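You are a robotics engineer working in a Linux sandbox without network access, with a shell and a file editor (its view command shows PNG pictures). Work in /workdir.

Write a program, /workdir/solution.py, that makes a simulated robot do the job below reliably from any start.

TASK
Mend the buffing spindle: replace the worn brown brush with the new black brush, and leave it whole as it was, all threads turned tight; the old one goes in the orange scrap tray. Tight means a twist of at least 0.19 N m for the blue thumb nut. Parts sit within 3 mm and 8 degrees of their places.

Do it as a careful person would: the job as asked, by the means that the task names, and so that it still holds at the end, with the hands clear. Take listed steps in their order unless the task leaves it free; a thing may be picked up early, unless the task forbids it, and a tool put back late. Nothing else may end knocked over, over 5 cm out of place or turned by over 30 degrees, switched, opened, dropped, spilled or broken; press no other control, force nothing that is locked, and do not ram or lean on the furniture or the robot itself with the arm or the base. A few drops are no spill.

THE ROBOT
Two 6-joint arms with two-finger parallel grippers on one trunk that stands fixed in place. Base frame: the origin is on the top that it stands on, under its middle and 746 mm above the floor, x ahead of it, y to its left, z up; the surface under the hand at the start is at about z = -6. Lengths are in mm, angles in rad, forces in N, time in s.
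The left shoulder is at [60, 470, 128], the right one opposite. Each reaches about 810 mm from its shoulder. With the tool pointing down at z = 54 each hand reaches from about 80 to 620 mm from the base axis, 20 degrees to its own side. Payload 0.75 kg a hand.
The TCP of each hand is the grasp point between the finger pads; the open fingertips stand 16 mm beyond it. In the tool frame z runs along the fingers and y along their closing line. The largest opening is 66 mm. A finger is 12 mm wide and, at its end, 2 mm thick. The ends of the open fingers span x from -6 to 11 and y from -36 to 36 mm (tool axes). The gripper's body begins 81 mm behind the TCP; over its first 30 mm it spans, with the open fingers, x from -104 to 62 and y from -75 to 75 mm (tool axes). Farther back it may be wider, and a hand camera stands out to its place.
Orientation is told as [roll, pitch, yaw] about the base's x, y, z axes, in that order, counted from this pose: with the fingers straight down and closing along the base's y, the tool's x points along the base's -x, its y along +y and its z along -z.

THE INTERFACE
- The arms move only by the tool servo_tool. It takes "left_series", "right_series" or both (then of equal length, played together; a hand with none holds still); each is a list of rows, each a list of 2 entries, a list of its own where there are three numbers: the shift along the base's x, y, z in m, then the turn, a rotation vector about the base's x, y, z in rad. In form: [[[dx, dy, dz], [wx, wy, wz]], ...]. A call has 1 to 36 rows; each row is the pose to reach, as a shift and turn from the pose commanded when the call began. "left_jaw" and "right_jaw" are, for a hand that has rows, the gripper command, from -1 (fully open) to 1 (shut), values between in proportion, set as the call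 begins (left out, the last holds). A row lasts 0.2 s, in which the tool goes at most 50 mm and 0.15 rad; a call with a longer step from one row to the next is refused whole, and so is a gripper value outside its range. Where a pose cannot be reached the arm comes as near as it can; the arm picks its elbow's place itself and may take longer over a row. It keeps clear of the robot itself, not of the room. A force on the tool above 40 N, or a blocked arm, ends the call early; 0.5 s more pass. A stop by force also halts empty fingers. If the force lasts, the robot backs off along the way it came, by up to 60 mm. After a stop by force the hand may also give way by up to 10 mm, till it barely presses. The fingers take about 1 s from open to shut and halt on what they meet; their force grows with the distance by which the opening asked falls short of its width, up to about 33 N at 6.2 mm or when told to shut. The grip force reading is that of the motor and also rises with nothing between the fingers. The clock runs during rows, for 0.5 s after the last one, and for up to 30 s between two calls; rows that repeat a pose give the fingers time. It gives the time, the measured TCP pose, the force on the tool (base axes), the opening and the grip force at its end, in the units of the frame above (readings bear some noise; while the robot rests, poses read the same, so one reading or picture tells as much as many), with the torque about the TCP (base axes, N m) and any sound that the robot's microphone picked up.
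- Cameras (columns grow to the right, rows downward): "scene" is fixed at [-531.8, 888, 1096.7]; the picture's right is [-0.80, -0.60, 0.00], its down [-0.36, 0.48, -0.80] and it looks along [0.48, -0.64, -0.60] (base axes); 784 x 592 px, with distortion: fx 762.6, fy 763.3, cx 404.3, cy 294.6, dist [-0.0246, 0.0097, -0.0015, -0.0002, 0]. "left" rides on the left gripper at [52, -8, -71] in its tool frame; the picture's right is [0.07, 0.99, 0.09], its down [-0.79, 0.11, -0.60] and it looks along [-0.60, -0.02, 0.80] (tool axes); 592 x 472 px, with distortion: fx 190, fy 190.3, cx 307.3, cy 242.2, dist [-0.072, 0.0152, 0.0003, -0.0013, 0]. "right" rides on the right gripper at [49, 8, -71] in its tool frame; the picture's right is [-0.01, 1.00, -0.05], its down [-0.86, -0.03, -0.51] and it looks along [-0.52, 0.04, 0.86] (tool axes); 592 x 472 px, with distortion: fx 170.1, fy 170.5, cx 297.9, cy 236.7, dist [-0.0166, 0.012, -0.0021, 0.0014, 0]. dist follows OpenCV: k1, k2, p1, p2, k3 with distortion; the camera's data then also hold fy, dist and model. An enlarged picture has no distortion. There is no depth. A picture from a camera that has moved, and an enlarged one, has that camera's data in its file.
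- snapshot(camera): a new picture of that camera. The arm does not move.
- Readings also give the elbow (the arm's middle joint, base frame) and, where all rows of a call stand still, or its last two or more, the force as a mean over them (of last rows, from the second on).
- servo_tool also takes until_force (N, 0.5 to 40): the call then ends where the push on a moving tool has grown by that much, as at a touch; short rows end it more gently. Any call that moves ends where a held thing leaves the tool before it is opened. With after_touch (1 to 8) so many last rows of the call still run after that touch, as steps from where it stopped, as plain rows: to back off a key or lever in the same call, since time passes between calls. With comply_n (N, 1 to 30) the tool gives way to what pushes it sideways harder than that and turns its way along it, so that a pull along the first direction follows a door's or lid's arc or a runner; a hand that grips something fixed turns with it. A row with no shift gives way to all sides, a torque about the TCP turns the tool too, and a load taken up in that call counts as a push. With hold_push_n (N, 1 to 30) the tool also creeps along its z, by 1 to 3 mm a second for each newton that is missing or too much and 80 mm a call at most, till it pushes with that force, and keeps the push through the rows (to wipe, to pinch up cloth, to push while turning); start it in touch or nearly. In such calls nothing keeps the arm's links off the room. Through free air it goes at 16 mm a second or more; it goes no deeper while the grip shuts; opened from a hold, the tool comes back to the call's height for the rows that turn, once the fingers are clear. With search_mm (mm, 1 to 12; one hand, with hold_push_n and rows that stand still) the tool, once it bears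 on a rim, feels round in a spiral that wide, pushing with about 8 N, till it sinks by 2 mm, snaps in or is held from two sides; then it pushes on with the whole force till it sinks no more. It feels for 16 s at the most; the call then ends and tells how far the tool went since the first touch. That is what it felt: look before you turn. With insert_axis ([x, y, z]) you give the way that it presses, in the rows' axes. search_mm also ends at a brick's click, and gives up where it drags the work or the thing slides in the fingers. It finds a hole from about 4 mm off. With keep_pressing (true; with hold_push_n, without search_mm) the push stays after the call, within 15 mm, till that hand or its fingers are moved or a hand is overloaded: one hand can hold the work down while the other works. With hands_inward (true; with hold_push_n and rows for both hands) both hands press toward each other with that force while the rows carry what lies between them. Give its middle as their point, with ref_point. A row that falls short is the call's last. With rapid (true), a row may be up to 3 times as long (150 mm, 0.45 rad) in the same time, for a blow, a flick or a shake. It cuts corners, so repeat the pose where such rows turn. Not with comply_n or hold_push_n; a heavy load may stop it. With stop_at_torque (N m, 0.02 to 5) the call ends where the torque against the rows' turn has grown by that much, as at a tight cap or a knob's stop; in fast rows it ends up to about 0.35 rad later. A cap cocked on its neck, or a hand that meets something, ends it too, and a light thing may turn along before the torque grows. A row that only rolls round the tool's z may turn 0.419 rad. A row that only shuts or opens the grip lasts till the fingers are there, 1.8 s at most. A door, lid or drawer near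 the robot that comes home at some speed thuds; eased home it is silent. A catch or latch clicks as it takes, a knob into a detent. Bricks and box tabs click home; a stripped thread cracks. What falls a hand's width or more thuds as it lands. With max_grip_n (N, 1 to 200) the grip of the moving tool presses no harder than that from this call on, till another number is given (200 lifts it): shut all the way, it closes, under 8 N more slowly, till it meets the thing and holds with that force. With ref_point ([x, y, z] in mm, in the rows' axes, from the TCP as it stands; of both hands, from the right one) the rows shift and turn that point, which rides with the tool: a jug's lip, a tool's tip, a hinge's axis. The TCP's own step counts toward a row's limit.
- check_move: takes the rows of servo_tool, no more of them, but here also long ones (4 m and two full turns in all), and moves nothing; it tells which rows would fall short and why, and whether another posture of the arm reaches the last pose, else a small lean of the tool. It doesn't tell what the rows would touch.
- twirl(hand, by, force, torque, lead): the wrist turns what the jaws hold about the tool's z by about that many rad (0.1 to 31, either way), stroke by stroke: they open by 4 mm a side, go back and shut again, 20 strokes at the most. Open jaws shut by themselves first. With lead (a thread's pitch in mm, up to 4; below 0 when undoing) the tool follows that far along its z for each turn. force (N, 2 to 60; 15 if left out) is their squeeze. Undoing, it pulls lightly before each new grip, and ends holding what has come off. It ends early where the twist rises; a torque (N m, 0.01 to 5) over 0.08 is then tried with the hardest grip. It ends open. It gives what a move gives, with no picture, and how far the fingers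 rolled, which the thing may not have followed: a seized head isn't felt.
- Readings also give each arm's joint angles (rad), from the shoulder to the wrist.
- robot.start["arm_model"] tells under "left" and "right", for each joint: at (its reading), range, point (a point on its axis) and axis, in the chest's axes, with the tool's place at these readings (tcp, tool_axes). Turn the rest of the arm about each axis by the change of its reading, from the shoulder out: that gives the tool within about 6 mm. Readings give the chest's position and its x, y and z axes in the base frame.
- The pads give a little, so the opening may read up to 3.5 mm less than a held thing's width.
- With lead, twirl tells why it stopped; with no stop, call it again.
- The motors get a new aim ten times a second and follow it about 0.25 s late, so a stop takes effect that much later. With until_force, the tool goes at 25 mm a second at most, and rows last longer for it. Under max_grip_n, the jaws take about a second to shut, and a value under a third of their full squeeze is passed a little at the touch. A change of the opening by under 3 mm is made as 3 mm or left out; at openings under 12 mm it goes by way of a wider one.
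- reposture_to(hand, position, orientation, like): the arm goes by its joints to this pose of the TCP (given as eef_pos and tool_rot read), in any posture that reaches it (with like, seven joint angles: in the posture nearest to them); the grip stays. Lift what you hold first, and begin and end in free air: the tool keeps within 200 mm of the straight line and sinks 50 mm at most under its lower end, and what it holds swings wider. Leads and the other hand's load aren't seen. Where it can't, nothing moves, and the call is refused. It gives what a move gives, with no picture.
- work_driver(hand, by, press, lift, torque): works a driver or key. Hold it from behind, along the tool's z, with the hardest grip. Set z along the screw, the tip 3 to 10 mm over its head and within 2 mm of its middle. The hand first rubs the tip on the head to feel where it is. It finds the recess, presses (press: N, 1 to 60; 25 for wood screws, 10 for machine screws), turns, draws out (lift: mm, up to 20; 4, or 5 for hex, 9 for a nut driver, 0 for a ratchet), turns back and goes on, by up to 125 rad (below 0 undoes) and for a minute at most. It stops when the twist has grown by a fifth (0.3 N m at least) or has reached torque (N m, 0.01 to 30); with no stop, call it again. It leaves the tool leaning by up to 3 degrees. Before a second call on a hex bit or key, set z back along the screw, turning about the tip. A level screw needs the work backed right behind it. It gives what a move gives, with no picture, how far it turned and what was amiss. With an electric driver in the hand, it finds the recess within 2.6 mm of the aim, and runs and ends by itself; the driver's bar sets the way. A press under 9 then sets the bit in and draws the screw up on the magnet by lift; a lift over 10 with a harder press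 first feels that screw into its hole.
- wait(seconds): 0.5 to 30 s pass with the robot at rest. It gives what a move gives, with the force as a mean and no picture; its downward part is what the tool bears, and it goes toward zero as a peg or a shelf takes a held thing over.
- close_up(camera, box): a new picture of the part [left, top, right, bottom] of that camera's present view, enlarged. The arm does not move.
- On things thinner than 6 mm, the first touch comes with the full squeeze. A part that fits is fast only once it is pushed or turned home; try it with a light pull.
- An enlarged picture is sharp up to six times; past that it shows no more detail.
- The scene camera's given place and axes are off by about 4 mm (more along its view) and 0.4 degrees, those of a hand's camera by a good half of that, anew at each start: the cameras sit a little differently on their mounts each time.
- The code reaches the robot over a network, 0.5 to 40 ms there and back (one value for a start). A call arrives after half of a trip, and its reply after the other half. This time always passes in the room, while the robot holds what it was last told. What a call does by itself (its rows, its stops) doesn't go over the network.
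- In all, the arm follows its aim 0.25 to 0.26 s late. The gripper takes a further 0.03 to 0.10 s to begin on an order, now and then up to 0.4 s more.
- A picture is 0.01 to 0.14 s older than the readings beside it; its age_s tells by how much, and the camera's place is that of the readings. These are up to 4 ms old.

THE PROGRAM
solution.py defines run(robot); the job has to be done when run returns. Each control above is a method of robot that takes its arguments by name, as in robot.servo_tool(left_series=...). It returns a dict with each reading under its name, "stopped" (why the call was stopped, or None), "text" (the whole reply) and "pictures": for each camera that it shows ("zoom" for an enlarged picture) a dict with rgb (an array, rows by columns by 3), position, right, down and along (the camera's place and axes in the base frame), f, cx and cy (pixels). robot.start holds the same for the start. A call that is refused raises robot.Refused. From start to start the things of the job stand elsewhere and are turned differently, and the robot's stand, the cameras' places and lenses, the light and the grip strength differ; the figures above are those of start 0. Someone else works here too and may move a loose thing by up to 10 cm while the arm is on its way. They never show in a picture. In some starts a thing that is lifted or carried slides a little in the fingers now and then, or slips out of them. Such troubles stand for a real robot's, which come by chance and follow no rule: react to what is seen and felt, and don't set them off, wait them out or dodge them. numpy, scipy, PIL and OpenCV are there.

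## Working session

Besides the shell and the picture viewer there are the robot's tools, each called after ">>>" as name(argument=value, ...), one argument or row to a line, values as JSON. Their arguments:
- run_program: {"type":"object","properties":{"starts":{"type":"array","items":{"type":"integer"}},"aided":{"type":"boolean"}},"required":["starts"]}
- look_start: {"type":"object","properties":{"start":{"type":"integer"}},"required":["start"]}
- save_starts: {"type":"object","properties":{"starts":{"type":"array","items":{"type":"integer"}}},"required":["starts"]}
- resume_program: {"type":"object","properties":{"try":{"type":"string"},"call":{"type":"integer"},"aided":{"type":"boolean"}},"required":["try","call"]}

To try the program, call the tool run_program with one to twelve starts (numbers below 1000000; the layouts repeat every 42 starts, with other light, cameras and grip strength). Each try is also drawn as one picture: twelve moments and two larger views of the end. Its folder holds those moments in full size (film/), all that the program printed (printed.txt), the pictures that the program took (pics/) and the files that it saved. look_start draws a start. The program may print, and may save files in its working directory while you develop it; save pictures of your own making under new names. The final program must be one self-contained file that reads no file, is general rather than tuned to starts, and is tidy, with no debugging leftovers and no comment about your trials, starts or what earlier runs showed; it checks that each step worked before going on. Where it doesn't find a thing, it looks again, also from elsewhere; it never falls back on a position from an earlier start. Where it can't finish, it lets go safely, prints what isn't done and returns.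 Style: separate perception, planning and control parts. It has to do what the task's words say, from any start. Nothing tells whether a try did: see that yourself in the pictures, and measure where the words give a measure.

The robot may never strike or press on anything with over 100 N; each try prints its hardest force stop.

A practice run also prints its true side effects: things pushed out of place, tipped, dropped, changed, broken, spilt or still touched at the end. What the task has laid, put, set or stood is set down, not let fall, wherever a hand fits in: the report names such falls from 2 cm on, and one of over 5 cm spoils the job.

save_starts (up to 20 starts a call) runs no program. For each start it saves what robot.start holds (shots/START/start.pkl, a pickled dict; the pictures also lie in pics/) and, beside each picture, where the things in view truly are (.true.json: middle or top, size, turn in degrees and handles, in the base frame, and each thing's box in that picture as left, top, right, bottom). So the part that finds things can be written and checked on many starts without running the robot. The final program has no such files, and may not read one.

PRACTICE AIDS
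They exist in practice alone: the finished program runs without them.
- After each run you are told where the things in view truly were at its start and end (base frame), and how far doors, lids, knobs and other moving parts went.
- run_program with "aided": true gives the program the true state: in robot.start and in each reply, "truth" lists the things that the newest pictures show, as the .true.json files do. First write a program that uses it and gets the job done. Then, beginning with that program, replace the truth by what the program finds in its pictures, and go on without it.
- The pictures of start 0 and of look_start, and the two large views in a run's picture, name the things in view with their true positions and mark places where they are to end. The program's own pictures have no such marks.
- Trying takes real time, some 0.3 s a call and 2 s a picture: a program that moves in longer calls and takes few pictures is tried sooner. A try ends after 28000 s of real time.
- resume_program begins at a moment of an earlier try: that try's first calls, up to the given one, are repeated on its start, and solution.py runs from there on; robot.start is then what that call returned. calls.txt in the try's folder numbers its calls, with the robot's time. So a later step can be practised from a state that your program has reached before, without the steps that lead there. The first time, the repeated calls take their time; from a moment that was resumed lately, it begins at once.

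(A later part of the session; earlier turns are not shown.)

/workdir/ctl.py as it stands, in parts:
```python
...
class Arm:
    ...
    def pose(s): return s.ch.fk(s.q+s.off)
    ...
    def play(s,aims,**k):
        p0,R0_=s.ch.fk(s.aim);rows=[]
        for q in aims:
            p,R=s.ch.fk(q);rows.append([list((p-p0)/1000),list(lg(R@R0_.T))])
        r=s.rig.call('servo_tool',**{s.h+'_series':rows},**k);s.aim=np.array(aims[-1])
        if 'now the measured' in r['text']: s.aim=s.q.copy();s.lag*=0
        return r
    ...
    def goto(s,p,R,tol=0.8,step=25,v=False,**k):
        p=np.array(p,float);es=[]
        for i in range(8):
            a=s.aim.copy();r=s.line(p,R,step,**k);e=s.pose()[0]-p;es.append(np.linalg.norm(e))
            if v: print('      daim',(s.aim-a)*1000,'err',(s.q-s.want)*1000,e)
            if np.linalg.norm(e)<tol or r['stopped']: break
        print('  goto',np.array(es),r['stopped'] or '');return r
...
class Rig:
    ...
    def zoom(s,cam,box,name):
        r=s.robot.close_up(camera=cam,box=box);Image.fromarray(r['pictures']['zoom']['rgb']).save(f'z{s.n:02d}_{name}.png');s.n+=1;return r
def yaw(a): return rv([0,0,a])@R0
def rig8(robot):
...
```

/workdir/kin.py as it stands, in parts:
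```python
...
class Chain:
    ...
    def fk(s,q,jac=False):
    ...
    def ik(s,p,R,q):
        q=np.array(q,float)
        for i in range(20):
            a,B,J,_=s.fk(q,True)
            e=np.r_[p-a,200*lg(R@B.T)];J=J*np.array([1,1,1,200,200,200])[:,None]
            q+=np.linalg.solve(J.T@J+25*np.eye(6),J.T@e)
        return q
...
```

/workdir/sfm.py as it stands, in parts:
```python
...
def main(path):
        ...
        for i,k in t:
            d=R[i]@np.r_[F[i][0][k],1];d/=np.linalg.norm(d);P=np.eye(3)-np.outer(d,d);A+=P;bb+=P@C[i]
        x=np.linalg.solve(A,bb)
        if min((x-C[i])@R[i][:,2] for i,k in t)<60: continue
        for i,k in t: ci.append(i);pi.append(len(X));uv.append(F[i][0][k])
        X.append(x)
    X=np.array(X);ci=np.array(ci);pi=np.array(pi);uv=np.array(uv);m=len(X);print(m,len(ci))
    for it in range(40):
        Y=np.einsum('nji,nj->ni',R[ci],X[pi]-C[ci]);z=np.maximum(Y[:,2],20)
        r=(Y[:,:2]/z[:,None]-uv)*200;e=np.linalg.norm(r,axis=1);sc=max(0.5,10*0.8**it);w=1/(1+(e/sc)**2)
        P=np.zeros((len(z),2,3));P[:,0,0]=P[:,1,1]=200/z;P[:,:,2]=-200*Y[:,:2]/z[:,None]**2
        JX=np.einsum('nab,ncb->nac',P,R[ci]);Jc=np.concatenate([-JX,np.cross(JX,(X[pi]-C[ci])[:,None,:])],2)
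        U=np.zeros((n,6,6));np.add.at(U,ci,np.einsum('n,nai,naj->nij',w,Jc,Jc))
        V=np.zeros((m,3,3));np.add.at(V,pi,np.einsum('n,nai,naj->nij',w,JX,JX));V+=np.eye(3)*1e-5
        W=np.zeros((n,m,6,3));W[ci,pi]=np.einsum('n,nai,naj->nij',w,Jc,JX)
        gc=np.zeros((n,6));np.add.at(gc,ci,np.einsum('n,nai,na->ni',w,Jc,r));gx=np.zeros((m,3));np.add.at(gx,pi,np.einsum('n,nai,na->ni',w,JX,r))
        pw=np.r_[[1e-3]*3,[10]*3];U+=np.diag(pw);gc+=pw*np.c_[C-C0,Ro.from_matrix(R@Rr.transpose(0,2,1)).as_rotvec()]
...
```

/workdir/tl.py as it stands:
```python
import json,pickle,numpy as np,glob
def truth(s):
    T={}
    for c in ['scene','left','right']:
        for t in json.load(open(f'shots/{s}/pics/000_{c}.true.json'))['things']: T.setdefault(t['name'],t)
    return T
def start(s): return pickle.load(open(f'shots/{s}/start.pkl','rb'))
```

View /workdir/v/a.png

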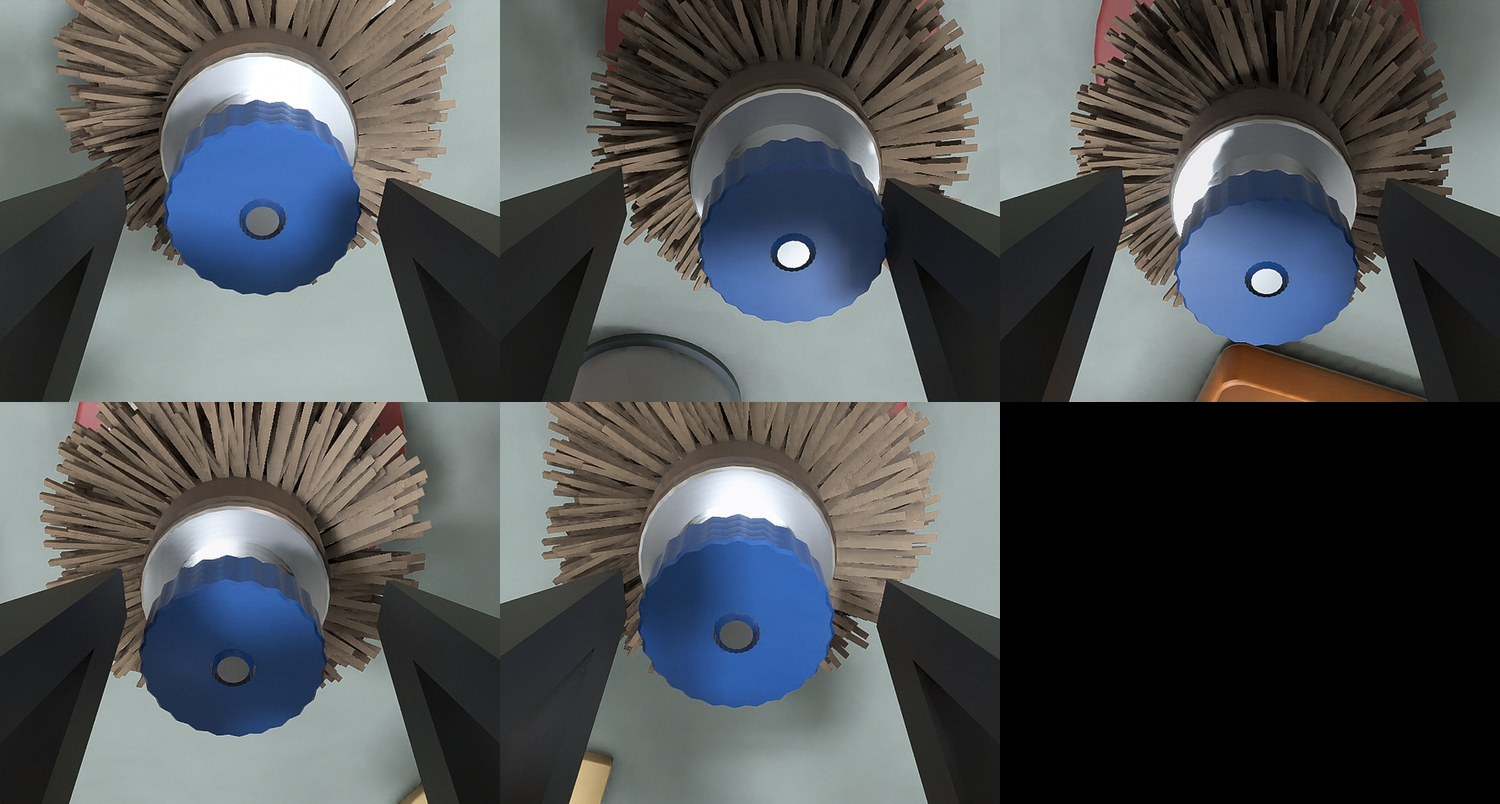

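```bash
cd /workdir && ls runs/012_start8/pics runs/007_start8 | head -40; cat runs/012_start8/pics/*zoom*.json | head -c 1200; cat fit3.py; python3 fit4.py runs/007_start8
```

```text
runs/007_start8:
calls.txt
film
film.png
log.pkl
pics
printed.txt
sfm.pkl
solution.py

runs/012_start8/pics:
000_left.json
000_left.png
000_right.json
000_right.png
000_scene.json
000_scene.png
016_zoom.json
016_zoom.png
018_zoom.json
018_zoom.png
021_zoom.json
021_zoom.png
023_zoom.json
023_zoom.png
025_zoom.json
025_zoom.png
{"position": [237.6, 5.2, 208.9], "right": [-0.7756, -0.6269, -0.0735], "down": [-0.5413, 0.6006, 0.5884], "along": [-0.3247, 0.4962, -0.8052], "f": 617.9, "cx": 291.3, "cy": 335.2, "age_s": 0.023}{"position": [249.5, 69.6, 212.2], "right": [0.4847, -0.8746, -0.0132], "down": [-0.7415, -0.4189, 0.5242], "along": [-0.464, -0.2443, -0.8515], "f": 617.9, "cx": 291.3, "cy": 335.2, "age_s": 0.043}{"position": [188.0, 91.7, 209.5], "right": [0.9449, 0.3192, 0.0735], "down": [0.2245, -0.7946, 0.5642], "along": [0.2385, -0.5166, -0.8224], "f": 617.9, "cx": 291.3, "cy": 335.2, "age_s": 0.034}{"position": [155.1, 34.6, 204.5], "right": [-0.1577, 0.9868, 0.0375], "down": [0.7632, 0.0977, 0.6388], "along": [0.6266, 0.1293, -0.7686], "f": 617.9, "cx": 291.3, "cy": 335.2, "age_s": 0.041}{"position": [205.0, -7.1, 205.4], "right": [-0.9985, 0.0152, -0.0525], "down": [-0.021, 0.7792, 0.6263], "along": [0.0505, 0.6265, -0.7778], "f": 617.9, "cx": 291.3, "cy": 335.2, "age_s": 0.027}exec(open('fit.py').read().split("def model")[0])
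EXT={}
for h in CH:
    ts=[];Rs=[]
    for l in L:
        if l['h']==h:
            p,R=pose(l['r'],h);c,Rc=campose(l['pic']);ts.append(R.T@(c-p));Rs.append(R.T@Rc)
    EXT[h]=(np.median(ts,0),ortho(np.mean(Rs,0)))
    for l in L:
        if l['h']==h:
            c,Rc=campose(l['pic']);R=Rc@EXT[h][1].T;l['q']=CH[h].ik(c-R@EXT[h][0],R,l['q'])
            J=CH[h].fk(l['q'],True)[2];l['tau']=J.T@np.r_[np.array(l['r'][h+'_wrist_force'])*1e-3,l['r'][h+'_moment']]
def model(x,l,dq=0):
    a,B=CH[l['h']].fk(l['q']+x[:6]*.01+dq);tc,Rc=EXT[l['h']]
    return a+B@(tc+x[6:9]),B@rv(x[9:12]*0.01)@Rc
def one(x,i,dq=0):
    l=L[i];G=rv(x[0:3]*0.01)
    c,R=model(x[7:19] if l['h']=='left' else x[19:],l,dq)
    return np.r_[c-(G@(S['C'][i]-[300,0,0])*(1+x[6]*0.01)+x[3:6]+[300,0,0]),300*lg(R@(G@S['R'][i]).T)]
idx=[i for i in range(len(L)) if S['cnt'][i]>=90]
r=least_squares(lambda x:np.r_[np.ravel([one(x,i) for i in idx]),x*0.02],np.zeros(31),max_nfev=10);print(r.x)
for i in idx:
    l=L[i]
    d=least_squares(lambda d:one(r.x,i,d*.001),np.zeros(6)).x
    if i%44>=16: print(i,'dq mrad',d.round(0),'tau',l['tau'].round(1),'dir',np.sign(l['q']-L[i-1]['q']).astype(int))
free cost 6214.5469746226145 13056
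['off', 'cam', 'camr'] cost 7374.0
    off[-1.73 -0.02 -1.1   7.2  -0.84 -1.08] cam[-1.52 -0.2  -0.49] camr[ 0.29 -0.35  0.02]
    off[-1.39 -0.13  0.06  0.71  1.56 -2.97] cam[ 2.39  0.88 -0.68] camr[-0.41  0.54 -0.05]
 sd off[0.01 0.02 0.02 0.01 0.02 0.49] cam[0.06 0.25 0.11] camr[0.01 0.01 0.49]
['off', 'cam', 'camr', 'intr'] cost 7343.0
    off[-1.74 -0.04 -1.04  7.2  -0.9  -1.13] cam[-1.21 -0.61 -0.2 ] camr[ 0.29 -0.3   0.03] intr[ 0.05 -0.3  -0.34 -0.06]
    off[-1.41 -0.12  0.07  0.71  1.54 -2.96] cam[ 2.16  0.94 -0.44] camr[-0.39  0.56 -0.05] intr[-0.04 -0.01  0.03 -0.04]
 sd off[0.01 0.02 0.02 0.01 0.02 0.49] cam[0.12 0.25 0.12] camr[0.01 0.02 0.49] intr[0.03 0.06 0.06 0.02]
['off', 'cam', 'camr', 'g'] cost 7324.0
    off[-1.7  -0.15 -0.23  7.2  -0.89 -1.06] cam[-1.42 -0.09 -0.3 ] camr[ 0.29 -0.41  0.02] g[ 0.   -0.21  0.07  0.25]
    off[-1.32 -0.2   0.46  0.7   1.43 -2.97] cam[ 2.37  0.95 -0.91] camr[-0.39  0.56 -0.05] g[ 0.   -0.08 -0.54  0.1 ]
 sd off[0.01 0.03 0.1  0.01 0.03 0.49] cam[0.06 0.25 0.15] camr[0.01 0.02 0.49] g[0.   0.02 0.06 0.06]
['off', 'cam', 'camr', 'intr', 'g'] cost 7290.0
    off[-1.72 -0.03 -0.24  7.2  -0.92 -1.1 ] cam[-1.15 -0.44  0.23] camr[ 0.3  -0.3   0.02] intr[-0.01 -0.22 -0.49 -0.08] g[-0.01 -0.22  0.1   0.35]
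    off[-1.38 -0.17  0.49  0.7   1.41 -2.97] cam[ 2.14  0.99 -0.6 ] camr[-0.37  0.58 -0.05] intr[-0.04 -0.    0.01 -0.05] g[ 0.   -0.08 -0.51  0.12]
 sd off[0.02 0.03 0.1  0.01 0.03 0.49] cam[0.12 0.25 0.17] camr[0.01 0.03 0.49] intr[0.04 0.06 0.06 0.02] g[0.   0.02 0.06 0.06]
['off', 'g', 'cam', 'camr', 'intr', 'base', 'tilt', 'ln'] cost 6988.0
    off[-1.99  0.04 -0.18  7.19 -1.15 -1.09] g[ 0.   -0.19  0.12  0.46] cam[-1.05 -1.39 -0.32] camr[ 0.25 -0.41  0.04] intr[ 0.22 -0.53 -0.19  0.01] base[-2.34  0.39  0.64] tilt[-0.66 -0.24] ln[-0.64 -0.3 ]
    off[-0.52  0.09  0.25  0.71  1.53 -2.77] g[ 0.03 -0.03 -0.28  0.14] cam[ 2.57  1.51 -3.54] camr[-0.28  0.81 -0.06] intr[ 0.3  -0.35 -0.09  0.07] base[ 2.32 -0.44 -0.85] tilt[ 0.15 -0.96] ln[-0.37 -0.14]
 sd off[0.3  0.05 0.13 0.01 0.03 0.49] g[0.   0.03 0.08 0.07] cam[0.17 0.26 0.39] camr[0.01 0.03 0.49] intr[0.04 0.06 0.07 0.02] base[2.27 2.18 2.48] tilt[0.35 0.37] ln[0.25 0.25]
```

```bash
cd /workdir && cat > solution.py <<'E'
import sys; sys.path.insert(0,'/workdir')
from ctl import *
def run(robot):
    rig,sz=rig8(robot)
    L=rig.arms['left'];Rr=rig.arms['right']
    Rr.goto([200,-300,300],yaw(0),10)
    L.goto([300,100,200],yaw(-1.0),10)
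    a=L.aim.copy();p,R=L.ch.fk(a)
    def lag(t): print(t,((L.q-L.aim)*1000).round().astype(int),L.pose()[0],end=' | ')
    for d in ([0,0,30],[0,0,-30],[30,0,0],[-30,0,0],[0,30,0],[0,-30,0]):
      for n in (2,10):
        d=np.array(d)
        L.play([L.ch.ik(p+d,R,a)])
        L.play([L.ch.ik(p+d*(1-(i+1)/n),R,a) for i in range(n)]);print(d,n);lag('arr')
        L.play([a]*10);lag('hold')
        e=np.eye(6)[5]
        L.play([a+e*0.4,a,a-e*0.4,a]*2);lag('\n  dith')
        L.play([a+e*x for x in np.r_[0.4:2.9:0.4,2.4:-0.1:-0.4]]);lag('big');print()
E
```

```text
(no output)
```

>>> run_program(
  starts=[8],
  aided=true,
)

```text
start 8: the program ran to its end; ended at 131 s after 62 calls; force stops 0; side effects: none; picture: runs/013_start8/film.png
truly, at the start (base frame, mm): buffing spindle middle [206.0, 41.0, 66.0], turned -144.0 degrees; cotton buffing wheel middle [206.0, 41.0, 38.0], turned -144.0 degrees; new black brush middle [386.0, 269.0, 26.0], turned 23.0 degrees; clamp flange middle [206.0, 41.0, 112.0], turned -144.0 degrees; blue thumb nut middle [206.0, 41.0, 128.0], turned -144.0 degrees; worn brown brush middle [206.0, 41.0, 85.0], turned -144.0 degrees; scrap top [310.0, -179.0, 0.0], turned -92.0 degrees; brush board middle [354.0, 242.0, 7.0], turned -110.0 degrees; orange scrap tray middle [310.0, -179.0, 12.0], turned -92.0 degrees; leaflet middle [569.0, -36.0, 129.0], turned -97.0 degrees; red plug middle [197.0, -444.0, 2.0], turned 28.0 degrees; red lead middle [286.0, -481.0, -1.0]
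truly, at the end (base frame, mm): buffing spindle middle [206.0, 41.0, 66.0], turned -144.0 degrees; cotton buffing wheel middle [206.0, 41.0, 38.0], turned -144.0 degrees; new black brush middle [386.0, 269.0, 26.0], turned 23.0 degrees; clamp flange middle [206.0, 41.0, 112.0], turned -144.0 degrees; blue thumb nut middle [206.0, 41.0, 128.0], turned -144.0 degrees; worn brown brush middle [206.0, 41.0, 85.0], turned -144.0 degrees; scrap top [310.0, -179.0, 0.0], turned -92.0 degrees; brush board middle [354.0, 242.0, 7.0], turned -110.0 degrees; leaflet middle [569.0, -36.0, 129.0], turned -97.0 degrees; red plug middle [197.0, -444.0, 2.0], turned 28.0 degrees; orange scrap tray middle [310.0, -179.0, 12.0], turned -92.0 degrees; red lead middle [286.0, -481.0, -1.0]; red plug middle [224.0, -561.0, 2.0], turned 131.0 degrees
] | big [  0   6 -12   4  22  -3] [299.1  99.2 198.2] | 
[ 0  0 30] 10
arr [ -2   7 -22   4  26 -14] [300.6  98.7 200.8] | hold [ -2   8 -24   4  29 -14] [300.6  98.7 200.8] | 
  dith [ -1   7 -14   2  20 -13] [300.3  98.9 198.4] | big [  1   7 -11   0  18   1] [299.7  98.8 197.6] | 
[  0   0 -30] 2
arr [ 1 11 -3  0 18  1] [299.1 100.  193.2] | hold [ 1 12 -7  0 20  0] [299.4  99.7 193.8] | 
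  dith [  0  11  -7   2  20 -17] [299.3  99.8 194.4] | big [ 0 11 -9  0 19 -3] [299.8  99.3 195.2] | 
[  0   0 -30] 10
arr [ 0 11 -2  2 16 -4] [299.2  99.9 192.8] | hold [ 0 11 -2  2 16 -4] [299.2  99.9 192.9] | 
  dith [  0  11  -8   3  21 -12] [299.3  99.6 194.7] | big [  0  11 -10   0  23  -3] [299.8  99.8 195.3] | 
[30  0  0] 2
arr [ -1  31 -22   0  25 -12] [301.9  97.4 190.2] | hold [ -1  31 -21   0  25 -11] [301.8  97.6 189.8] | 
  dith [ -1  27 -16   2  23 -11] [300.9  97.9 190. ] | big [  0  24 -12   2  20  -2] [300.2  98.2 190. ] | 
[30  0  0] 10
arr [ -4  32 -21   3  26 -12] [302.2  98.  189.3] | hold [ -3  32 -20   3  25 -11] [302.1  98.  189.2] | 
  dith [ -2  28 -16   2  22 -13] [301.6  98.2 189.7] | big [ -1  25 -12   3  20   1] [300.4  98.1 190. ] | 
[-30   0   0] 2
arr [ 1  4 -3  4 18  0] [298.2 100.1 196.6] | hold [ 1  4 -4  4 19  0] [298.2 100.1 196.7] | 
  dith [  0   5  -8   4  20 -15] [299.   99.9 197.3] | big [ 1  5 -8  0 19  2] [299.5  99.7 197.4] | 
[-30   0   0] 10
arr [ 0  3 -4  2 20 -4] [298.6 100.5 197.3] | hold [ 0  3 -4  2 20 -4] [298.6 100.5 197.3] | 
  dith [ -1   6  -9   4  22 -10] [299.  100.1 197.1] | big [  0   7 -10   0  20   4] [299.8  99.6 197.1] | 
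[ 0 30  0] 2
arr [-3  1  2  2 15 -6] [299.6 101.8 196.2] | hold [-3  3 -3  2 17 -6] [300.2 101.1 196.9] | 
  dith [ -2   7 -11   4  19 -13] [300.   99.3 197.6] | big [ -1   6 -10   0  19   0] [300.3  99.8 197.6] | 
[ 0 30  0] 10
arr [ -6   4  -8   2  23 -11] [301.2 101.9 197.7] | hold [ -6   4  -8   2  23 -11] [301.2 101.9 197.7] | 
  dith [ -3   6  -9   3  23 -12] [299.9 100.8 197.3] | big [-1  5 -8  0 17 -3] [300.1  99.7 197.3] | 
[  0 -30   0] 2
arr [  2  28 -17   2  20  -4] [300.5  96.6 190. ] | hold [  2  29 -17   2  21  -4] [300.3  96.8 189.6] | 
  dith [  0  25 -13   1  23 -14] [300.1  98.3 190.1] | big [  0  23 -11   2  19   2] [300.1  98.1 190.5] | 
[  0 -30   0] 10
arr [  2  32 -23   2  25  -3] [300.5  96.1 189.8] | hold [  2  30 -18   1  25  -2] [300.2  97.2 189.3] | 
  dith [  1  26 -13   0  23 -14] [300.2  98.3 189.7] | big [ -1  25 -13   4  20  -1] [300.4  97.9 189.8] |
```

```bash
cd /workdir && cat runs/013_start8/printed.txt
```

```text
  goto [3.7] 
  goto [2.4] 
[ 0  0 30] 2
arr [ -2   3 -15   3  21 -10] [300.6  99.4 200.6] | hold [ -2   3 -14   3  20 -10] [300.6  99.4 200.3] | 
  dith [ -2   5 -12   3  21 -15] [300.3  99.9 198.3] | big [  0   6 -12   4  22  -3] [299.1  99.2 198.2] | 
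[ 0  0 30] 10
arr [ -2   7 -22   4  26 -14] [300.6  98.7 200.8] | hold [ -2   8 -24   4  29 -14] [300.6  98.7 200.8] | 
  dith [ -1   7 -14   2  20 -13] [300.3  98.9 198.4] | big [  1   7 -11   0  18   1] [299.7  98.8 197.6] | 
[  0   0 -30] 2
arr [ 1 11 -3  0 18  1] [299.1 100.  193.2] | hold [ 1 12 -7  0 20  0] [299.4  99.7 193.8] | 
  dith [  0  11  -7   2  20 -17] [299.3  99.8 194.4] | big [ 0 11 -9  0 19 -3] [299.8  99.3 195.2] | 
[  0   0 -30] 10
arr [ 0 11 -2  2 16 -4] [299.2  99.9 192.8] | hold [ 0 11 -2  2 16 -4] [299.2  99.9 192.9] | 
  dith [  0  11  -8   3  21 -12] [299.3  99.6 194.7] | big [  0  11 -10   0  23  -3] [299.8  99.8 195.3] | 
[30  0  0] 2
arr [ -1  31 -22   0  25 -12] [301.9  97.4 190.2] | hold [ -1  31 -21   0  25 -11] [301.8  97.6 189.8] | 
  dith [ -1  27 -16   2  23 -11] [300.9  97.9 190. ] | big [  0  24 -12   2  20  -2] [300.2  98.2 190. ] | 
[30  0  0] 10
arr [ -4  32 -21   3  26 -12] [302.2  98.  189.3] | hold [ -3  32 -20   3  25 -11] [302.1  98.  189.2] | 
  dith [ -2  28 -16   2  22 -13] [301.6  98.2 189.7] | big [ -1  25 -12   3  20   1] [300.4  98.1 190. ] | 
[-30   0   0] 2
arr [ 1  4 -3  4 18  0] [298.2 100.1 196.6] | hold [ 1  4 -4  4 19  0] [298.2 100.1 196.7] | 
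  dith [  0   5  -8   4  20 -15] [299.   99.9 197.3] | big [ 1  5 -8  0 19  2] [299.5  99.7 197.4] | 
[-30   0   0] 10
arr [ 0  3 -4  2 20 -4] [298.6 100.5 197.3] | hold [ 0  3 -4  2 20 -4] [298.6 100.5 197.3] | 
  dith [ -1   6  -9   4  22 -10] [299.  100.1 197.1] | big [  0   7 -10   0  20   4] [299.8  99.6 197.1] | 
[ 0 30  0] 2
arr [-3  1  2  2 15 -6] [299.6 101.8 196.2] | hold [-3  3 -3  2 17 -6] [300.2 101.1 196.9] | 
  dith [ -2   7 -11   4  19 -13] [300.   99.3 197.6] | big [ -1   6 -10   0  19   0] [300.3  99.8 197.6] | 
[ 0 30  0] 10
arr [ -6   4  -8   2  23 -11] [301.2 101.9 197.7] | hold [ -6   4  -8   2  23 -11] [301.2 101.9 197.7] | 
  dith [ -3   6  -9   3  23 -12] [299.9 100.8 197.3] | big [-1  5 -8  0 17 -3] [300.1  99.7 197.3] | 
[  0 -30   0] 2
arr [  2  28 -17   2  20  -4] [300.5  96.6 190. ] | hold [  2  29 -17   2  21  -4] [300.3  96.8 189.6] | 
  dith [  0  25 -13   1  23 -14] [300.1  98.3 190.1] | big [  0  23 -11   2  19   2] [300.1  98.1 190.5] | 
[  0 -30   0] 10
arr [  2  32 -23   2  25  -3] [300.5  96.1 189.8] | hold [  2  30 -18   1  25  -2] [300.2  97.2 189.3] | 
  dith [  1  26 -13   0  23 -14] [300.2  98.3 189.7] | big [ -1  25 -13   4  20  -1] [300.4  97.9 189.8] | 
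```

```bash
cd /workdir && cat runs/007_start8/solution.py; cat fit.py | head -20; diff fit4.py fit6.py
```

```text
import numpy as np, pickle
from scipy.spatial.transform import Rotation as Ro
R0=np.diag([-1.,1,-1])
def pose(o,h): return np.array(o[h+'_eef_pos']),Ro.from_euler('xyz',o[h+'_tool_rot']).as_matrix()@R0
def run(robot):
    o=robot.start
    T={t['name']:t for t in o['truth']}
    sp=np.array(T['blue thumb nut']['centre'])
    cmd={h:pose(o,h) for h in('left','right')}
    log=[]
    def go(h,p,e,hold=1,**k):
        R=Ro.from_euler('xyz',e).as_matrix()@R0
        p=np.array(p,float)
        d=p-cmd[h][0];w=Ro.from_matrix(R@cmd[h][1].T).as_rotvec()
        n=int(max(1,np.ceil(np.linalg.norm(d)/30),np.ceil(np.linalg.norm(w)/0.13)))
        rows=[[list(d/1000*(i+1)/n),list(w*(i+1)/n)] for i in range(n)]
        rows+=[rows[-1]]*hold
        r=robot.servo_tool(**{h+'_series':rows},**k)
        cmd[h]=(p,R)
        if r['stopped']: print(r['stopped'])
        return r
    def shot(h,p,e):
        r=go(h,p,e); s=robot.snapshot(camera=h)
        r.pop('truth',None)
        log.append(dict(h=h,cmd=cmd[h],r=r,pic=s['pictures'][h]))
    rng=np.random.default_rng(1)
    go('right',[200,-400,300],[0,0,0])
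    for h,sg in(('left',1),('right',-1)):
        for z in (220,160,100,60): shot(h,sp+[0,0,z],[0,0,0])
        for y in (0.3,0.6,0.9,0.6,0.3,0,-0.3,-0.6,-0.9,-0.6,-0.3,0): shot(h,sp+[0,0,60],[0,0,y])
        for ax in range(3):
            for s in (1,-1):
                go(h,sp+[0,0,60]+np.eye(3)[ax]*s*20,[0,0,0]); shot(h,sp+[0,0,60],[0,0,0])
        for i in range(22):
            p=[rng.uniform(170,360),sg*rng.uniform(30,330),rng.uniform(200,300)]
            shot(h,p,[rng.uniform(-.3,.3),rng.uniform(-.3,.2),rng.uniform(-.5,.5)-sg*0.3])
        go(h,[200,sg*400,300],[0,0,0])
    pickle.dump(dict(start=robot.start,log=log),open('log.pkl','wb'))
from kin import *
import pickle,sys
from scipy.optimize import least_squares
np.set_printoptions(precision=2,suppress=True,linewidth=200)
path=sys.argv[1]
D=pickle.load(open(path+'/log.pkl','rb'));S=pickle.load(open(path+'/sfm.pkl','rb'));L=D['log']
CH={h:Chain(D['start'],h) for h in('left','right')}
for i,l in enumerate(L):
    h=l['h'];p,R=pose(l['r'],h);c,Rc=campose(l['pic'])
    l['q']=CH[h].ik(p,R,np.array(l['r'][h+'_joint angles'])[J6])
    dR=S['R'][i]@Rc.T;pt=S['C'][i]+dR@(p-c)
    if len(sys.argv)>2 and (i%44<22 or i%2): print(i,h[0],p.round(0),'dcam',(S['C'][i]-c).round(1),'dtcp',(pt-p).round(1),'drot',np.degrees(lg(dR)),l['q'])
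def model(x,l,opt):
    h=l['h'];ch=CH[h];q=l['q']
    p,R,J,P=ch.fk(q,True)
    # gravity moments of upper arm, forearm, hand
    pts=[(P[1]+P[2])/2,(P[2]+P[4])/2,P[4]+(p-P[4])*0.45];ms=[0.8,0.75,0.8]
    tau=np.zeros(6)
    for j,first in zip(range(1,5),(0,1,2,2)):
        tau[j]=sum(m*9.81e-3*np.cross(c-P[j],[0,0,-1])@J[3:,j] for c,m in list(zip(pts,ms))[first:])
46,47c46,57
< b=['off','cam','camr']
< for use in(b,b+['intr'],b+['g'],b+['intr','g'],list(names)): solve(use)
---
>     return r,e,X,x
> r,e,X,x=solve(['off','cam','camr'])
> ok=np.bincount(pi[e<1],minlength=m)>=5
> for i in [0,1,2,3,29,41,43,44,45,51,52,54]:
>     k=(ci==i)&ok[pi]
>     def f(d):
>         y=x[arm[i]].copy();y[:6]+=d;c,R=model(y,L[i]);Y=(X[pi[k]]-c)@R
>         return ((Y[:,:2]/Y[:,2:]-uv[k])*200).ravel()
>     o=least_squares(f,np.zeros(6),loss='soft_l1')
>     y=x[arm[i]].copy();c0,R0_=model(y,L[i]);y[:6]+=o.x;c,R=model(y,L[i])
>     l=L[i];p,Rr=pose(l['r'],l['h'])
>     print(i,k.sum(),'dq',o.x,'dc',c-c0,np.degrees(lg(R@R0_.T)),'res',np.percentile(abs(o.fun),[50,90]),l['q'],l['q']-np.array(l['r'][l['h']+'_joint angles'])[J6],l['pic']['age_s'])
```

```bash
mkdir -p /workdir/src /workdir/old && cd /workdir && mv fit*.py sfm.py old/ && cat > src/a_geometry.py <<'E'
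"""Mend the buffing spindle: swap the worn brush for the new one and tighten the thumb nut.

Lengths are in mm and angles in rad. Poses are 4x4 matrices in the base frame.
The file has five parts: geometry, perception, planning, control and the job itself.
"""
from dataclasses import dataclass

import cv2
import numpy as np
from scipy import ndimage
from scipy.optimize import least_squares
from scipy.sparse import coo_matrix
from scipy.sparse.csgraph import connected_components
from scipy.spatial.transform import Rotation

# ======================================================================================
# Geometry
# ======================================================================================

UP = np.array([0.0, 0.0, 1.0])
TOOL_DOWN = np.diag([-1.0, 1.0, -1.0])
JOINTS = [0, 1, 3, 4, 5, 6]  # the readings' third angle belongs to no joint
ROLL = np.eye(6)[5]
FINGERTIP = 16.0  # beyond the TCP
FULL_OPENING = 66.0
norm = np.linalg.norm


def turn(vector):
    return cv2.Rodrigues(np.asarray(vector, float))[0]


def turn_vector(rotation):
    return Rotation.from_matrix(rotation).as_rotvec()


def swing(source, target):
    """The shortest rotation that takes one unit vector to another."""
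    axis = np.cross(source, target)
    return turn(axis * np.arctan2(norm(axis), source @ target) / max(norm(axis), 1e-9))


def frame(position, rotation=np.eye(3)):
    left, _, right = np.linalg.svd(rotation)
    pose = np.eye(4)
    pose[:3, :3], pose[:3, 3] = left @ right, position
    return pose


def shifted(pose, shift):
    return frame(pose[:3, 3] + shift, pose[:3, :3])


def relative(pose, other):
    return np.linalg.solve(pose, other)


def apply(pose, points):
    return np.asarray(points) @ pose[:3, :3].T + pose[:3, 3]


def tilt(pose):
    """The angle between a pose's z axis and the vertical."""
    return np.arcsin(min(1.0, norm(pose[:2, 2])))


def camera_pose(picture):
    return frame(picture["position"], np.array([picture[key] for key in ("right", "down", "along")]).T)


class Chain:
    """One arm's kinematics, with the errors of its encoders and of its camera's mount."""

    def __init__(self, start, hand):
        model, chest = start["arm_model"][hand], np.array(start["chest position"])
        self.rest = np.array(model["at"])[JOINTS]
        self.limits = np.array(model["range"])[JOINTS]
        self.points = np.array(model["point"])[JOINTS] + chest
        self.axes = np.array(model["axis"])[JOINTS]
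        self.axes /= norm(self.axes, axis=1, keepdims=True)
        self.shoulder = self.points[1]
        self.rest_tool = frame(model["tcp"] + chest, np.array(model["tool_axes"]).T)
        self.read_mount = relative(self.rest_tool, camera_pose(start["pictures"][hand]))
        self.mount = self.read_mount
        self.offsets = np.zeros(6)  # true angles less read angles

    def solve(self, angles):
        """The tool's pose, and each joint's axis and a point on it."""
        rotation, origin, axes, points = np.eye(3), np.zeros(3), [], []
        for axis, point, angle in zip(self.axes, self.points, angles - self.rest):
            axes.append(rotation @ axis)
            points.append(rotation @ point + origin)
            rotation = rotation @ turn(axis * angle)
            origin = points[-1] - rotation @ point
        return frame(origin, rotation) @ self.rest_tool, np.array(axes), np.array(points)

    def forward(self, angles):
        return self.solve(angles)[0]

    def inverse(self, pose, seed):
        """The angles near the seed that bring the tool to a pose, or as near as it comes."""
        angles, lever = np.array(seed, float), 200.0
        for _ in range(40):
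            tool, axes, points = self.solve(angles)
            error = np.r_[pose[:3, 3] - tool[:3, 3], lever * turn_vector(pose[:3, :3] @ tool[:3, :3].T)]
            if norm(error) < 0.005:
                break
            jacobian = np.c_[np.cross(axes, tool[:3, 3] - points), lever * axes].T
            step = np.linalg.solve(jacobian.T @ jacobian + 25 * np.eye(6), jacobian.T @ error)
            angles += step * min(1.0, 0.5 / norm(step))
            angles[2] = max(angles[2], self.limits[2, 0])
        return angles
E
cat > src/b_views.py <<'E'


# ======================================================================================
# Perception
# ======================================================================================


class View:
    """A hand camera's picture. Its pose follows from the arm's angles and present calibration."""

    def __init__(self, picture, chain, seed):
        self.rgb, self.chain = np.ascontiguousarray(picture["rgb"], np.uint8), chain
        self.matrix = np.array([[picture["f"], 0, picture["cx"]],
                                [0, picture.get("fy", picture["f"]), picture["cy"]], [0, 0, 1]])
        self.distortion = np.array(picture.get("dist", np.zeros(5)), float)
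        self.angles = chain.inverse(camera_pose(picture) @ np.linalg.inv(chain.read_mount), seed)

    @property
    def tool(self):
        return self.chain.forward(self.angles + self.chain.offsets)

    @property
    def camera(self):
        return self.tool @ self.chain.mount

    def normalised(self, pixels):
        pixels = np.asarray(pixels, float).reshape(-1, 1, 2)
        return cv2.undistortPoints(pixels, self.matrix, self.distortion).reshape(-1, 2)

    def rays(self, pixels):
        """The camera's place and the directions through the pixels."""
        camera, flat = self.camera, self.normalised(pixels)
        directions = np.c_[flat, np.ones(len(flat))] @ camera[:3, :3].T
        return camera[:3, 3], directions / norm(directions, axis=1, keepdims=True)

    def on_level(self, pixels, height):
        origin, directions = self.rays(pixels)
        return origin + directions * ((height - origin[2]) / np.minimum(directions[:, 2:], -1e-3))

    def project(self, points):
        """The pixels of points; far outside the picture for those that the lens can't see."""
        local = apply(np.linalg.inv(self.camera), points)
        x, y = np.moveaxis(np.clip(local[..., :2] / np.maximum(local[..., 2:], 1.0), -9, 9), -1, 0)
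        k1, k2, p1, p2, k3 = self.distortion
        r2 = x * x + y * y
        radial = np.where(r2 < 6, 1 + r2 * (k1 + r2 * (k2 + r2 * k3)), 3.0)
        bent = np.stack([x * radial + 2 * p1 * x * y + p2 * (r2 + 2 * x * x),
                         y * radial + 2 * p2 * x * y + p1 * (r2 + 2 * y * y)], -1)
        return bent * np.diag(self.matrix)[:2] + self.matrix[:2, 2]

    def inside(self, pixels, margin=2):
        return np.all((pixels >= margin) & (pixels < np.array(self.rgb.shape[1::-1]) - 1 - margin), -1)


def meeting_point(origins, directions):
    """The point nearest to a bundle of rays."""
    across = np.eye(3) - directions[:, :, None] * directions[:, None, :]
    return np.linalg.lstsq(across.sum(0), np.einsum("nij,nj->i", across, origins), rcond=None)[0]


def match_pair(first, second):
    """Index pairs of the features of two pictures that agree with one rigid motion."""
    (flat_a, words_a), (flat_b, words_b) = first, second
    likeness = words_a @ words_b.T
    b, a = likeness.argmax(1), np.arange(len(words_a))
    second_best, best = np.sqrt(np.maximum(0, 2 - 2 * np.sort(likeness, 1)[:, -2:])).T
    moved = norm(flat_a - flat_b[b], axis=1) > 0.015  # the fingers ride with the camera
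    keep = (likeness.argmax(0)[b] == a) & (best < 0.72 * second_best) & moved
    a, b = a[keep], b[keep]
    if len(a) >= 15:
        agree = cv2.findEssentialMat(flat_a[a], flat_b[b], np.eye(3), cv2.RANSAC, 0.999, 0.005)[1]
        if agree is not None and np.count_nonzero(agree) >= 12:
            return np.c_[a, b][agree.ravel() > 0]
    return np.zeros((0, 2), int)


def track_features(views):
    """Points seen in three or more views: their rough places, and each sighting's view, point and image."""
    sift, features = cv2.SIFT_create(1200, contrastThreshold=0.02, enable_precise_upscale=True), []
    for view in views:
        keys, words = sift.detectAndCompute(cv2.cvtColor(view.rgb, cv2.COLOR_RGB2GRAY), None)
        features.append((view.normalised([key.pt for key in keys]), np.sqrt(words / words.sum(1, keepdims=True))))
    counts = [len(flat) for flat, _ in features]
    firsts = np.cumsum([0] + counts)
    links = np.vstack([match_pair(features[i], features[j]) + firsts[[i, j]]
                       for i in range(len(views)) for j in range(i)])
    labels = connected_components(coo_matrix((np.ones(len(links)), links.T), (firsts[-1],) * 2), False)[1]
    owner, flat = np.repeat(np.arange(len(views)), counts), np.vstack([flat for flat, _ in features])
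    cameras, places, sightings = np.array([view.camera for view in views]), [], []
    for label in np.flatnonzero(np.bincount(labels) >= 3):
        track = np.flatnonzero(labels == label)
        track = track[np.bincount(owner[track])[owner[track]] == 1]
        seen_from = cameras[owner[track]]
        if len(track) < 3 or np.ptp(seen_from[:, :3, 3], axis=0).max() < 50:
            continue
        rays = np.einsum("nij,nj->ni", seen_from[:, :3, :3], np.c_[flat[track], np.ones(len(track))])
        place = meeting_point(seen_from[:, :3, 3], rays / norm(rays, axis=1, keepdims=True))
        if np.sum((place - seen_from[:, :3, 3]) * seen_from[:, :3, 2], 1).min() > 60:
            sightings += [(index, len(places)) for index in track]
            places.append(place)
    index, point = np.array(sightings, int).reshape(-1, 2).T
    return np.array(places), owner[index], point, flat[index]


def calibrate(chains, views):
    """Fit encoder offsets and camera mounts so that all views agree (a bundle adjustment).

    Gives, for each chain, how uncertain the tilt of its tool remains.
    """
    places, seen_in, point, flat = track_features(views)
    if len(places) < 20:
        return np.ones(len(chains))
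    spread = np.array(([0.02, 0.02, 0.02, 0.05, 0.05, 0.05] + [3.0] * 3 + [0.005] * 3) * len(chains)
                      + [0.001] * 6 * len(views))  # offsets and mount of each arm, then each view's encoder noise
    columns = np.array([np.r_[12 * chains.index(view.chain) + np.arange(12), 12 * len(chains) + 6 * i + np.arange(6)]
                        for i, view in enumerate(views)])
    errors, pixel = np.zeros(len(spread)), 1 / 200
    for step in range(24):
        cameras, motions = [], []
        for view, (offsets, mount, noise) in zip(views, errors[columns].reshape(-1, 3, 6)):
            view.chain.offsets = offsets
            view.chain.mount = view.chain.read_mount @ frame(mount[:3], turn(mount[3:]))
            tool, axes, points = view.chain.solve(view.angles + offsets + noise)
            cameras.append(tool @ view.chain.mount)
            by_joints = np.c_[np.cross(axes, cameras[-1][:3, 3] - points), axes].T
            motions.append(np.c_[by_joints, np.kron(np.eye(2), cameras[-1][:3, :3]), by_joints])
        cameras, motions = np.array(cameras)[seen_in], np.array(motions)[seen_in]
        towards = places[point] - cameras[:, :3, 3]
        local = np.einsum("nji,nj->ni", cameras[:, :3, :3], towards)
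        depth = np.maximum(local[:, 2:], 20)
        misses = (local[:, :2] / depth - flat) / pixel
        weight = 6 / (1 + np.sum(misses ** 2, 1) / max(0.5, 20 * 0.7 ** step) ** 2)[:, None, None]
        lens = np.concatenate([np.tile(np.eye(2), (len(flat), 1, 1)), -(local[:, :2] / depth)[:, :, None]], 2)
        by_place = lens @ cameras[:, :3, :3].transpose(0, 2, 1) / (depth[:, :, None] * pixel)
        by_error = np.concatenate([-by_place, np.cross(by_place, towards[:, None])], 2) @ motions
        error_rows, place_rows = (weight * by_error).transpose(0, 2, 1), (weight * by_place).transpose(0, 2, 1)

        # The normal equations, with the points eliminated.
        hessian, gradient = np.diag(spread ** -2.0), errors / spread ** 2
        mixed, place_gradient = np.zeros((len(places), len(errors), 3)), np.zeros((len(places), 3, 1))
        place_hessian = np.tile(np.eye(3) * 1e-4, (len(places), 1, 1))
        for i, column in enumerate(columns):
            own = seen_in == i
            hessian[np.ix_(column, column)] += (error_rows[own] @ by_error[own]).sum(0)
            gradient[column] += np.einsum("nij,nj->i", error_rows[own], misses[own])
            mixed[np.ix_(point[own], column)] += error_rows[own] @ by_place[own]
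            place_hessian[point[own]] += place_rows[own] @ by_place[own]
            place_gradient[point[own]] += place_rows[own] @ misses[own, :, None]
        place_inverse = np.linalg.inv(place_hessian)
        reduced = mixed @ place_inverse
        covariance = np.linalg.inv(hessian - np.tensordot(reduced, mixed, ((0, 2), (0, 2))))
        change = covariance @ ((reduced @ place_gradient).sum(0)[:, 0] - gradient)
        errors += change
        places -= np.clip((place_inverse @ (place_gradient + (change @ mixed)[:, :, None]))[:, :, 0], -100, 100)
    calibrate.dbg=(errors,covariance,np.bincount(seen_in[norm(misses,axis=1)<1],minlength=len(views)))
    return norm(np.sqrt(np.diag(covariance))[:12 * len(chains)].reshape(-1, 12)[:, 3:5], axis=1)
E
cat > build.sh <<'E'
#!/bin/sh
cd /workdir && cat src/*.py > main.py
E
chmod +x build.sh && ./build.sh && cat > t_cal.py <<'E'
from main import *
import pickle,sys,time
from tl import truth
np.set_printoptions(precision=1,suppress=True,linewidth=200)
s=int(sys.argv[1])
D=pickle.load(open(f'runs/007_start{s}/log.pkl','rb'))
C={h:Chain(D['start'],h) for h in('left','right')}
V=[View(l['pic'],C[l['h']],np.array(l['r'][l['h']+'_joint angles'])[JOINTS]) for l in D['log']]
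T=truth(s)['blue thumb nut'];print(T)
def nut(vs):
    O=[];Dd=[]
    for v in vs:
        r,g,b=v.rgb.astype(float).transpose(2,0,1);m=((b-r)/(b+r+20)>0.2)
        n,lab=cv2.connectedComponents(ndimage.binary_fill_holes(m).astype(np.uint8));u=v.project(np.array(T['centre'])).astype(int)
        c=cv2.findContours((lab==lab[u[1],u[0]]).astype(np.uint8),cv2.RETR_EXTERNAL,cv2.CHAIN_APPROX_NONE)[0][0]
        o,d=v.rays(c);O.append(np.tile(o,(len(d),1)));Dd.append(d)
    O=np.vstack(O);Dd=np.vstack(Dd)
    def f(x):
        b=Dd[:,:2]/Dd[:,2:];a=O[:,:2]-x[:2]+b*(x[2]-O[:,2:]);z=np.clip(-(a*b).sum(1)/(b*b).sum(1),-11,0)
        return norm(a+b*z[:,None],axis=1)-x[3]
    return least_squares(f,np.r_[T['centre'],17],loss='cauchy',f_scale=0.7).x
rng=np.random.default_rng(0)
for idx in [list(range(0,88,1))]+[list(22+rng.permutation(22)[:8])+list(66+rng.permutation(22)[:8]) for _ in range(3)]:
    for c in C.values(): c.offsets=np.zeros(6);c.mount=c.read_mount
    t=time.time();print(calibrate(list(C.values()),[V[i] for i in idx])*1000,time.time()-t)
    e,cov,cnt=calibrate.dbg;k=np.r_[[1000]*6,1,1,1,[1000]*3]
    print(e[:24].reshape(2,12)*k);print('sd',np.sqrt(np.diag(cov))[:12]*k,'noise',e[24:].reshape(-1,6).std(0)*1000,cnt[:16])
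    print('nut L',nut([V[i] for i in (1,2,3,6,12)]),'R',nut([V[i+44] for i in (1,2,3,6,12)]))
    if len(idx)>50: pickle.dump((e[24:].reshape(-1,6),np.array([v.angles for v in V]),cnt),open(f'v/noise{s}.pkl','wb'))
E
python3 t_cal.py 8 & python3 t_cal.py 21 > /tmp/o; wait; cat /tmp/o
```

```text
{'name': 'blue thumb nut', 'centre': [206.0, 41.0, 128.0], 'size': [34.0, 34.0, 16.0], 'yaw': -144.0, 'tilt': 0, 'foot_top_z': [120.0, 135.0], 'box': [342, 280, 373, 308]}
[1.1 1.1] 157.2128894329071
[[-17.2  -5.6  -6.9  73.6  -8.1 -10.6  -0.    1.4   0.1  -2.8  -3.1  -2.1]
 [ -9.8  -2.6   1.3   6.6  16.9 -28.7   0.8  -0.8  -2.8   6.7   3.    1.8]]
sd [0.5 0.7 0.9 0.6 0.9 5.  0.3 0.2 0.3 0.5 3.  4. ] noise [0.5 0.5 0.4 0.6 0.5 0.6] [173 266 163 152 116  70  29  68 103 168 150 121  67 121 144 163]
nut L [207.2  38.6 135.   15.9] R [179.3 -16.6 243.    0.4]
[4.3 3.8] 8.104055404663086
[[-16.6  -2.8  -9.2  73.4  -8.4  -9.9  -0.    1.7   0.8  -2.8  -3.2  -2.2]
 [-13.4   1.2  -1.4   7.2  16.7 -30.    1.2  -1.4  -3.1   5.9   2.6   1.5]]
sd [2.1 2.4 3.8 2.1 3.8 5.3 0.6 0.6 1.1 1.7 3.3 4.1] noise [0.3 0.2 0.2 0.3 0.3 0.3] [124 116 128  88 128 101 142 136  87 123  90  15 107  28 113  19]
nut L [207.5  38.  135.6  15.7] R [180.1 -32.  242.6  16. ]
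[4.2 3.7] 8.23729395866394
[[-16.   -4.7  -4.9  71.4 -10.6 -11.1   0.1   1.    1.4  -2.7  -3.7  -2.6]
 [-12.1  -1.2   1.8   7.7  16.1 -28.    1.3  -1.8  -2.2   5.2   2.9   1.7]]
sd [2.  2.3 3.5 2.2 3.6 5.2 0.7 0.8 0.9 1.9 3.4 4.2] noise [0.4 0.2 0.2 0.5 0.3 0.3] [149 125 215 160 117  59 102 127 167 169 118 148 134 108  40  18]
nut L [207.4  38.6 133.5  15.8] R [181.1 -16.6 241.2   0.6]
[3.7 4. ] 6.88316011428833
[[-17.2  -1.2 -11.5  72.7  -6.6  -9.8  -0.4   1.5  -0.3  -3.3  -2.4  -1.6]
 [-11.9  -3.5   2.1   7.6  16.5 -29.6   0.7  -1.   -2.1   5.5   4.1   2.5]]
sd [1.7 2.3 3.8 1.5 3.4 5.3 0.6 0.7 0.8 1.3 3.2 4.1] noise [0.3 0.3 0.2 0.4 0.3 0.3] [188 224 110 160 221 119 119 201  74  62 148  76  25  76 145  32]
nut L [207.8  37.6 134.5  15.9] R [180.1 -17.2 242.7   0.4]
{'name': 'blue thumb nut', 'centre': [256.0, -16.0, 124.0], 'size': [33.0, 33.0, 16.0], 'yaw': 0.0, 'tilt': 0, 'foot_top_z': [116.0, 132.0], 'box': [394, 311, 411, 326]}
[1.2 1.2] 163.3023223876953
[[-20.5  -1.1  -6.4  38.1  65.4  17.9   0.2   1.7  -3.3  -0.4   0.3  -0. ]
 [  9.9  -2.4  -5.3 -17.7  45.1 -46.5   1.4  -0.3   1.9  -2.    0.1  -0.8]]
sd [0.5 0.8 1.1 0.7 1.  5.  0.3 0.2 0.3 0.6 3.1 3.9] noise [0.6 1.4 2.  0.7 2.1 0.9] [211 279 151 141 104  67  42  72  75 149 149 100  81 109 139 163]
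nut L [245.   -7.5 147.3  10.9] R [246.3 -17.1 136.5  15.1]
[4.7 4.2] 10.202256441116333
[[-17.   -1.1   2.8  40.4  56.5  19.    1.8   2.5  -1.1   0.7   0.4  -0.3]
 [  8.4  -4.4   7.6 -18.5  32.4 -46.5   2.2  -2.1   4.   -1.1   1.2  -0. ]]
sd [2.5 2.6 3.8 2.4 4.  5.3 0.7 0.7 1.2 2.  3.4 4.1] noise [0.3 0.3 0.4 0.5 0.4 0.2] [118  91 110  60  80  45  57  84 119 104  60  50 112  49  48  41]
nut L [244.   -5.7 144.1  10.9] R [248.3 -79.6 248.   49.4]
[4.4 3.8] 6.486141681671143
[[-16.   -4.7   4.1  35.4  58.3  20.7   0.4   1.9  -2.3   2.9  -0.7  -1.2]
 [ 10.5  -1.8  -0.2 -17.8  39.5 -45.    1.7  -1.5   1.7  -1.7   1.6   0.4]]
sd [2.  2.3 3.4 2.3 3.7 5.2 0.7 0.8 0.9 2.1 3.5 4.1] noise [0.6 0.4 0.3 0.5 0.3 0.6] [126 105 196 126  72  63  92 107 190 164 127 157 126  82  56  56]
nut L [242.9  -6.1 147.2  10.9] R [196.6 -78.  251.5   0.2]
[3.5 3.9] 3.1112091541290283
[[-21.7   3.4  -0.5  39.2  55.8  15.2   0.7   1.   -2.1   1.1  -1.5  -1.6]
 [  9.2   0.5   1.8 -18.2  36.2 -44.5   2.1  -1.6   3.1  -1.3  -0.3  -1.2]]
sd [1.7 2.5 3.4 1.5 3.2 5.2 0.6 0.8 0.8 1.5 3.3 4. ] noise [0.6 0.4 0.3 0.5 0.3 0.6] [150 108  58  66 193  55  79 160  78  99 169  59  51 125 150  69]
nut L [246.9 -15.4 130.8  15.2] R [248.3 -78.4 248.6  49.6]
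```

```bash
cd /workdir && cat > t2.py <<'E'
from main import *
import pickle,sys,json,glob
from tl import *
np.set_printoptions(precision=1,suppress=True,linewidth=200)
st=start(8);ch=Chain(st,'left')
a=cv2.imread('runs/012_start8/pics/000_left.png').astype(float);b=cv2.imread('shots/8/pics/000_left.png').astype(float);c=cv2.imread('runs/007_start8/pics/000_left.png').astype(float);print(abs(a-b).mean(),abs(a-c).mean())
e=np.array([-17.2,-5.6,-6.9,73.6,-8.1,-10.6,-0.,1.4,0.1,-2.8,-3.1,-2.1])
ch.offsets=e[:6]/1000;ch.mount=ch.read_mount@frame(e[6:9],turn(e[9:]/1000))
O=[];D=[]
for f,uv,q6 in zip(sorted(glob.glob('runs/012_start8/pics/*zoom.json')),[(262,218),(293,252),(267,279),(233,266),(236,232)],(-2.8,-1.4,0,1.4,2.8)):
    p=json.load(open(f));p['rgb']=cv2.imread(f[:-4]+'png')[:,:,::-1]
    v=View(p,ch,np.r_[ch.rest[:5],q6]);uv=np.array(uv)*p['rgb'].shape[1]/500
    o,d=v.rays([uv]);O.append(o);D.append(d[0]);print(v.on_level([uv],135.5),v.tool[:3,3],v.angles*1000)
print(meeting_point(np.array(O),np.array(D)))
E
python3 t2.py
```

```text
0.0 0.0
[[206.4  37.1 135.5]] [204.4  43.4 137.9] [ 1261.8   349.1  1410.9   -74.2  1412.5 -2803.7]
[[208.   36.6 135.5]] [204.2  43.7 137.2] [ 1261.4   350.1  1411.8   -73.1  1413.9 -1407.5]
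[[208.9  37.6 135.5]] [203.4  42.2 137.1] [1262.1  351.  1410.7  -68.2 1409.5  -15.7]
[[207.7  38.9 135.5]] [204.2  40.9 136.8] [1261.9  351.4 1411.2  -69.1 1401.1 1385.6]
[[206.2  38.3 135.5]] [204.3  42.3 136.8] [1261.8  351.3 1411.3  -71.7 1407.1 2785.3]
[207.4  37.7 136.2]
```

```bash
cd /workdir && cat > solution.py <<'E'
import sys; sys.path.insert(0,'/workdir')
from ctl import *
def run(robot):
    rig=Rig(robot,robot.start,dict(left=np.zeros(6),right=np.zeros(6)))
    L=rig.arms['left'];Rr=rig.arms['right']
    Rr.goto([200,-300,300],yaw(0),10)
    L.goto([300,100,200],yaw(-1.0),10)
    a=L.aim.copy();p,R=L.ch.fk(a)
    def lag(t): print(t,((L.q-L.aim)*1000).round().astype(int),end=' | ')
    e=np.eye(6)[5]
    for amp in (0,0.01,0.05,0.14,0.4):
      for d in ([30,0,0],[-30,0,0],[0,30,0]):
        d=np.array(d);n=2
        L.play([L.ch.ik(p+d*(1-i/n),R,a) for i in range(n+1)]);print(amp,d,end='');lag('arr')
        for k in range(2): L.play([a+e*amp,a,a-e*amp,a]*3);lag('')
        print(L.pose()[0])
E
```

```text
(no output)
```

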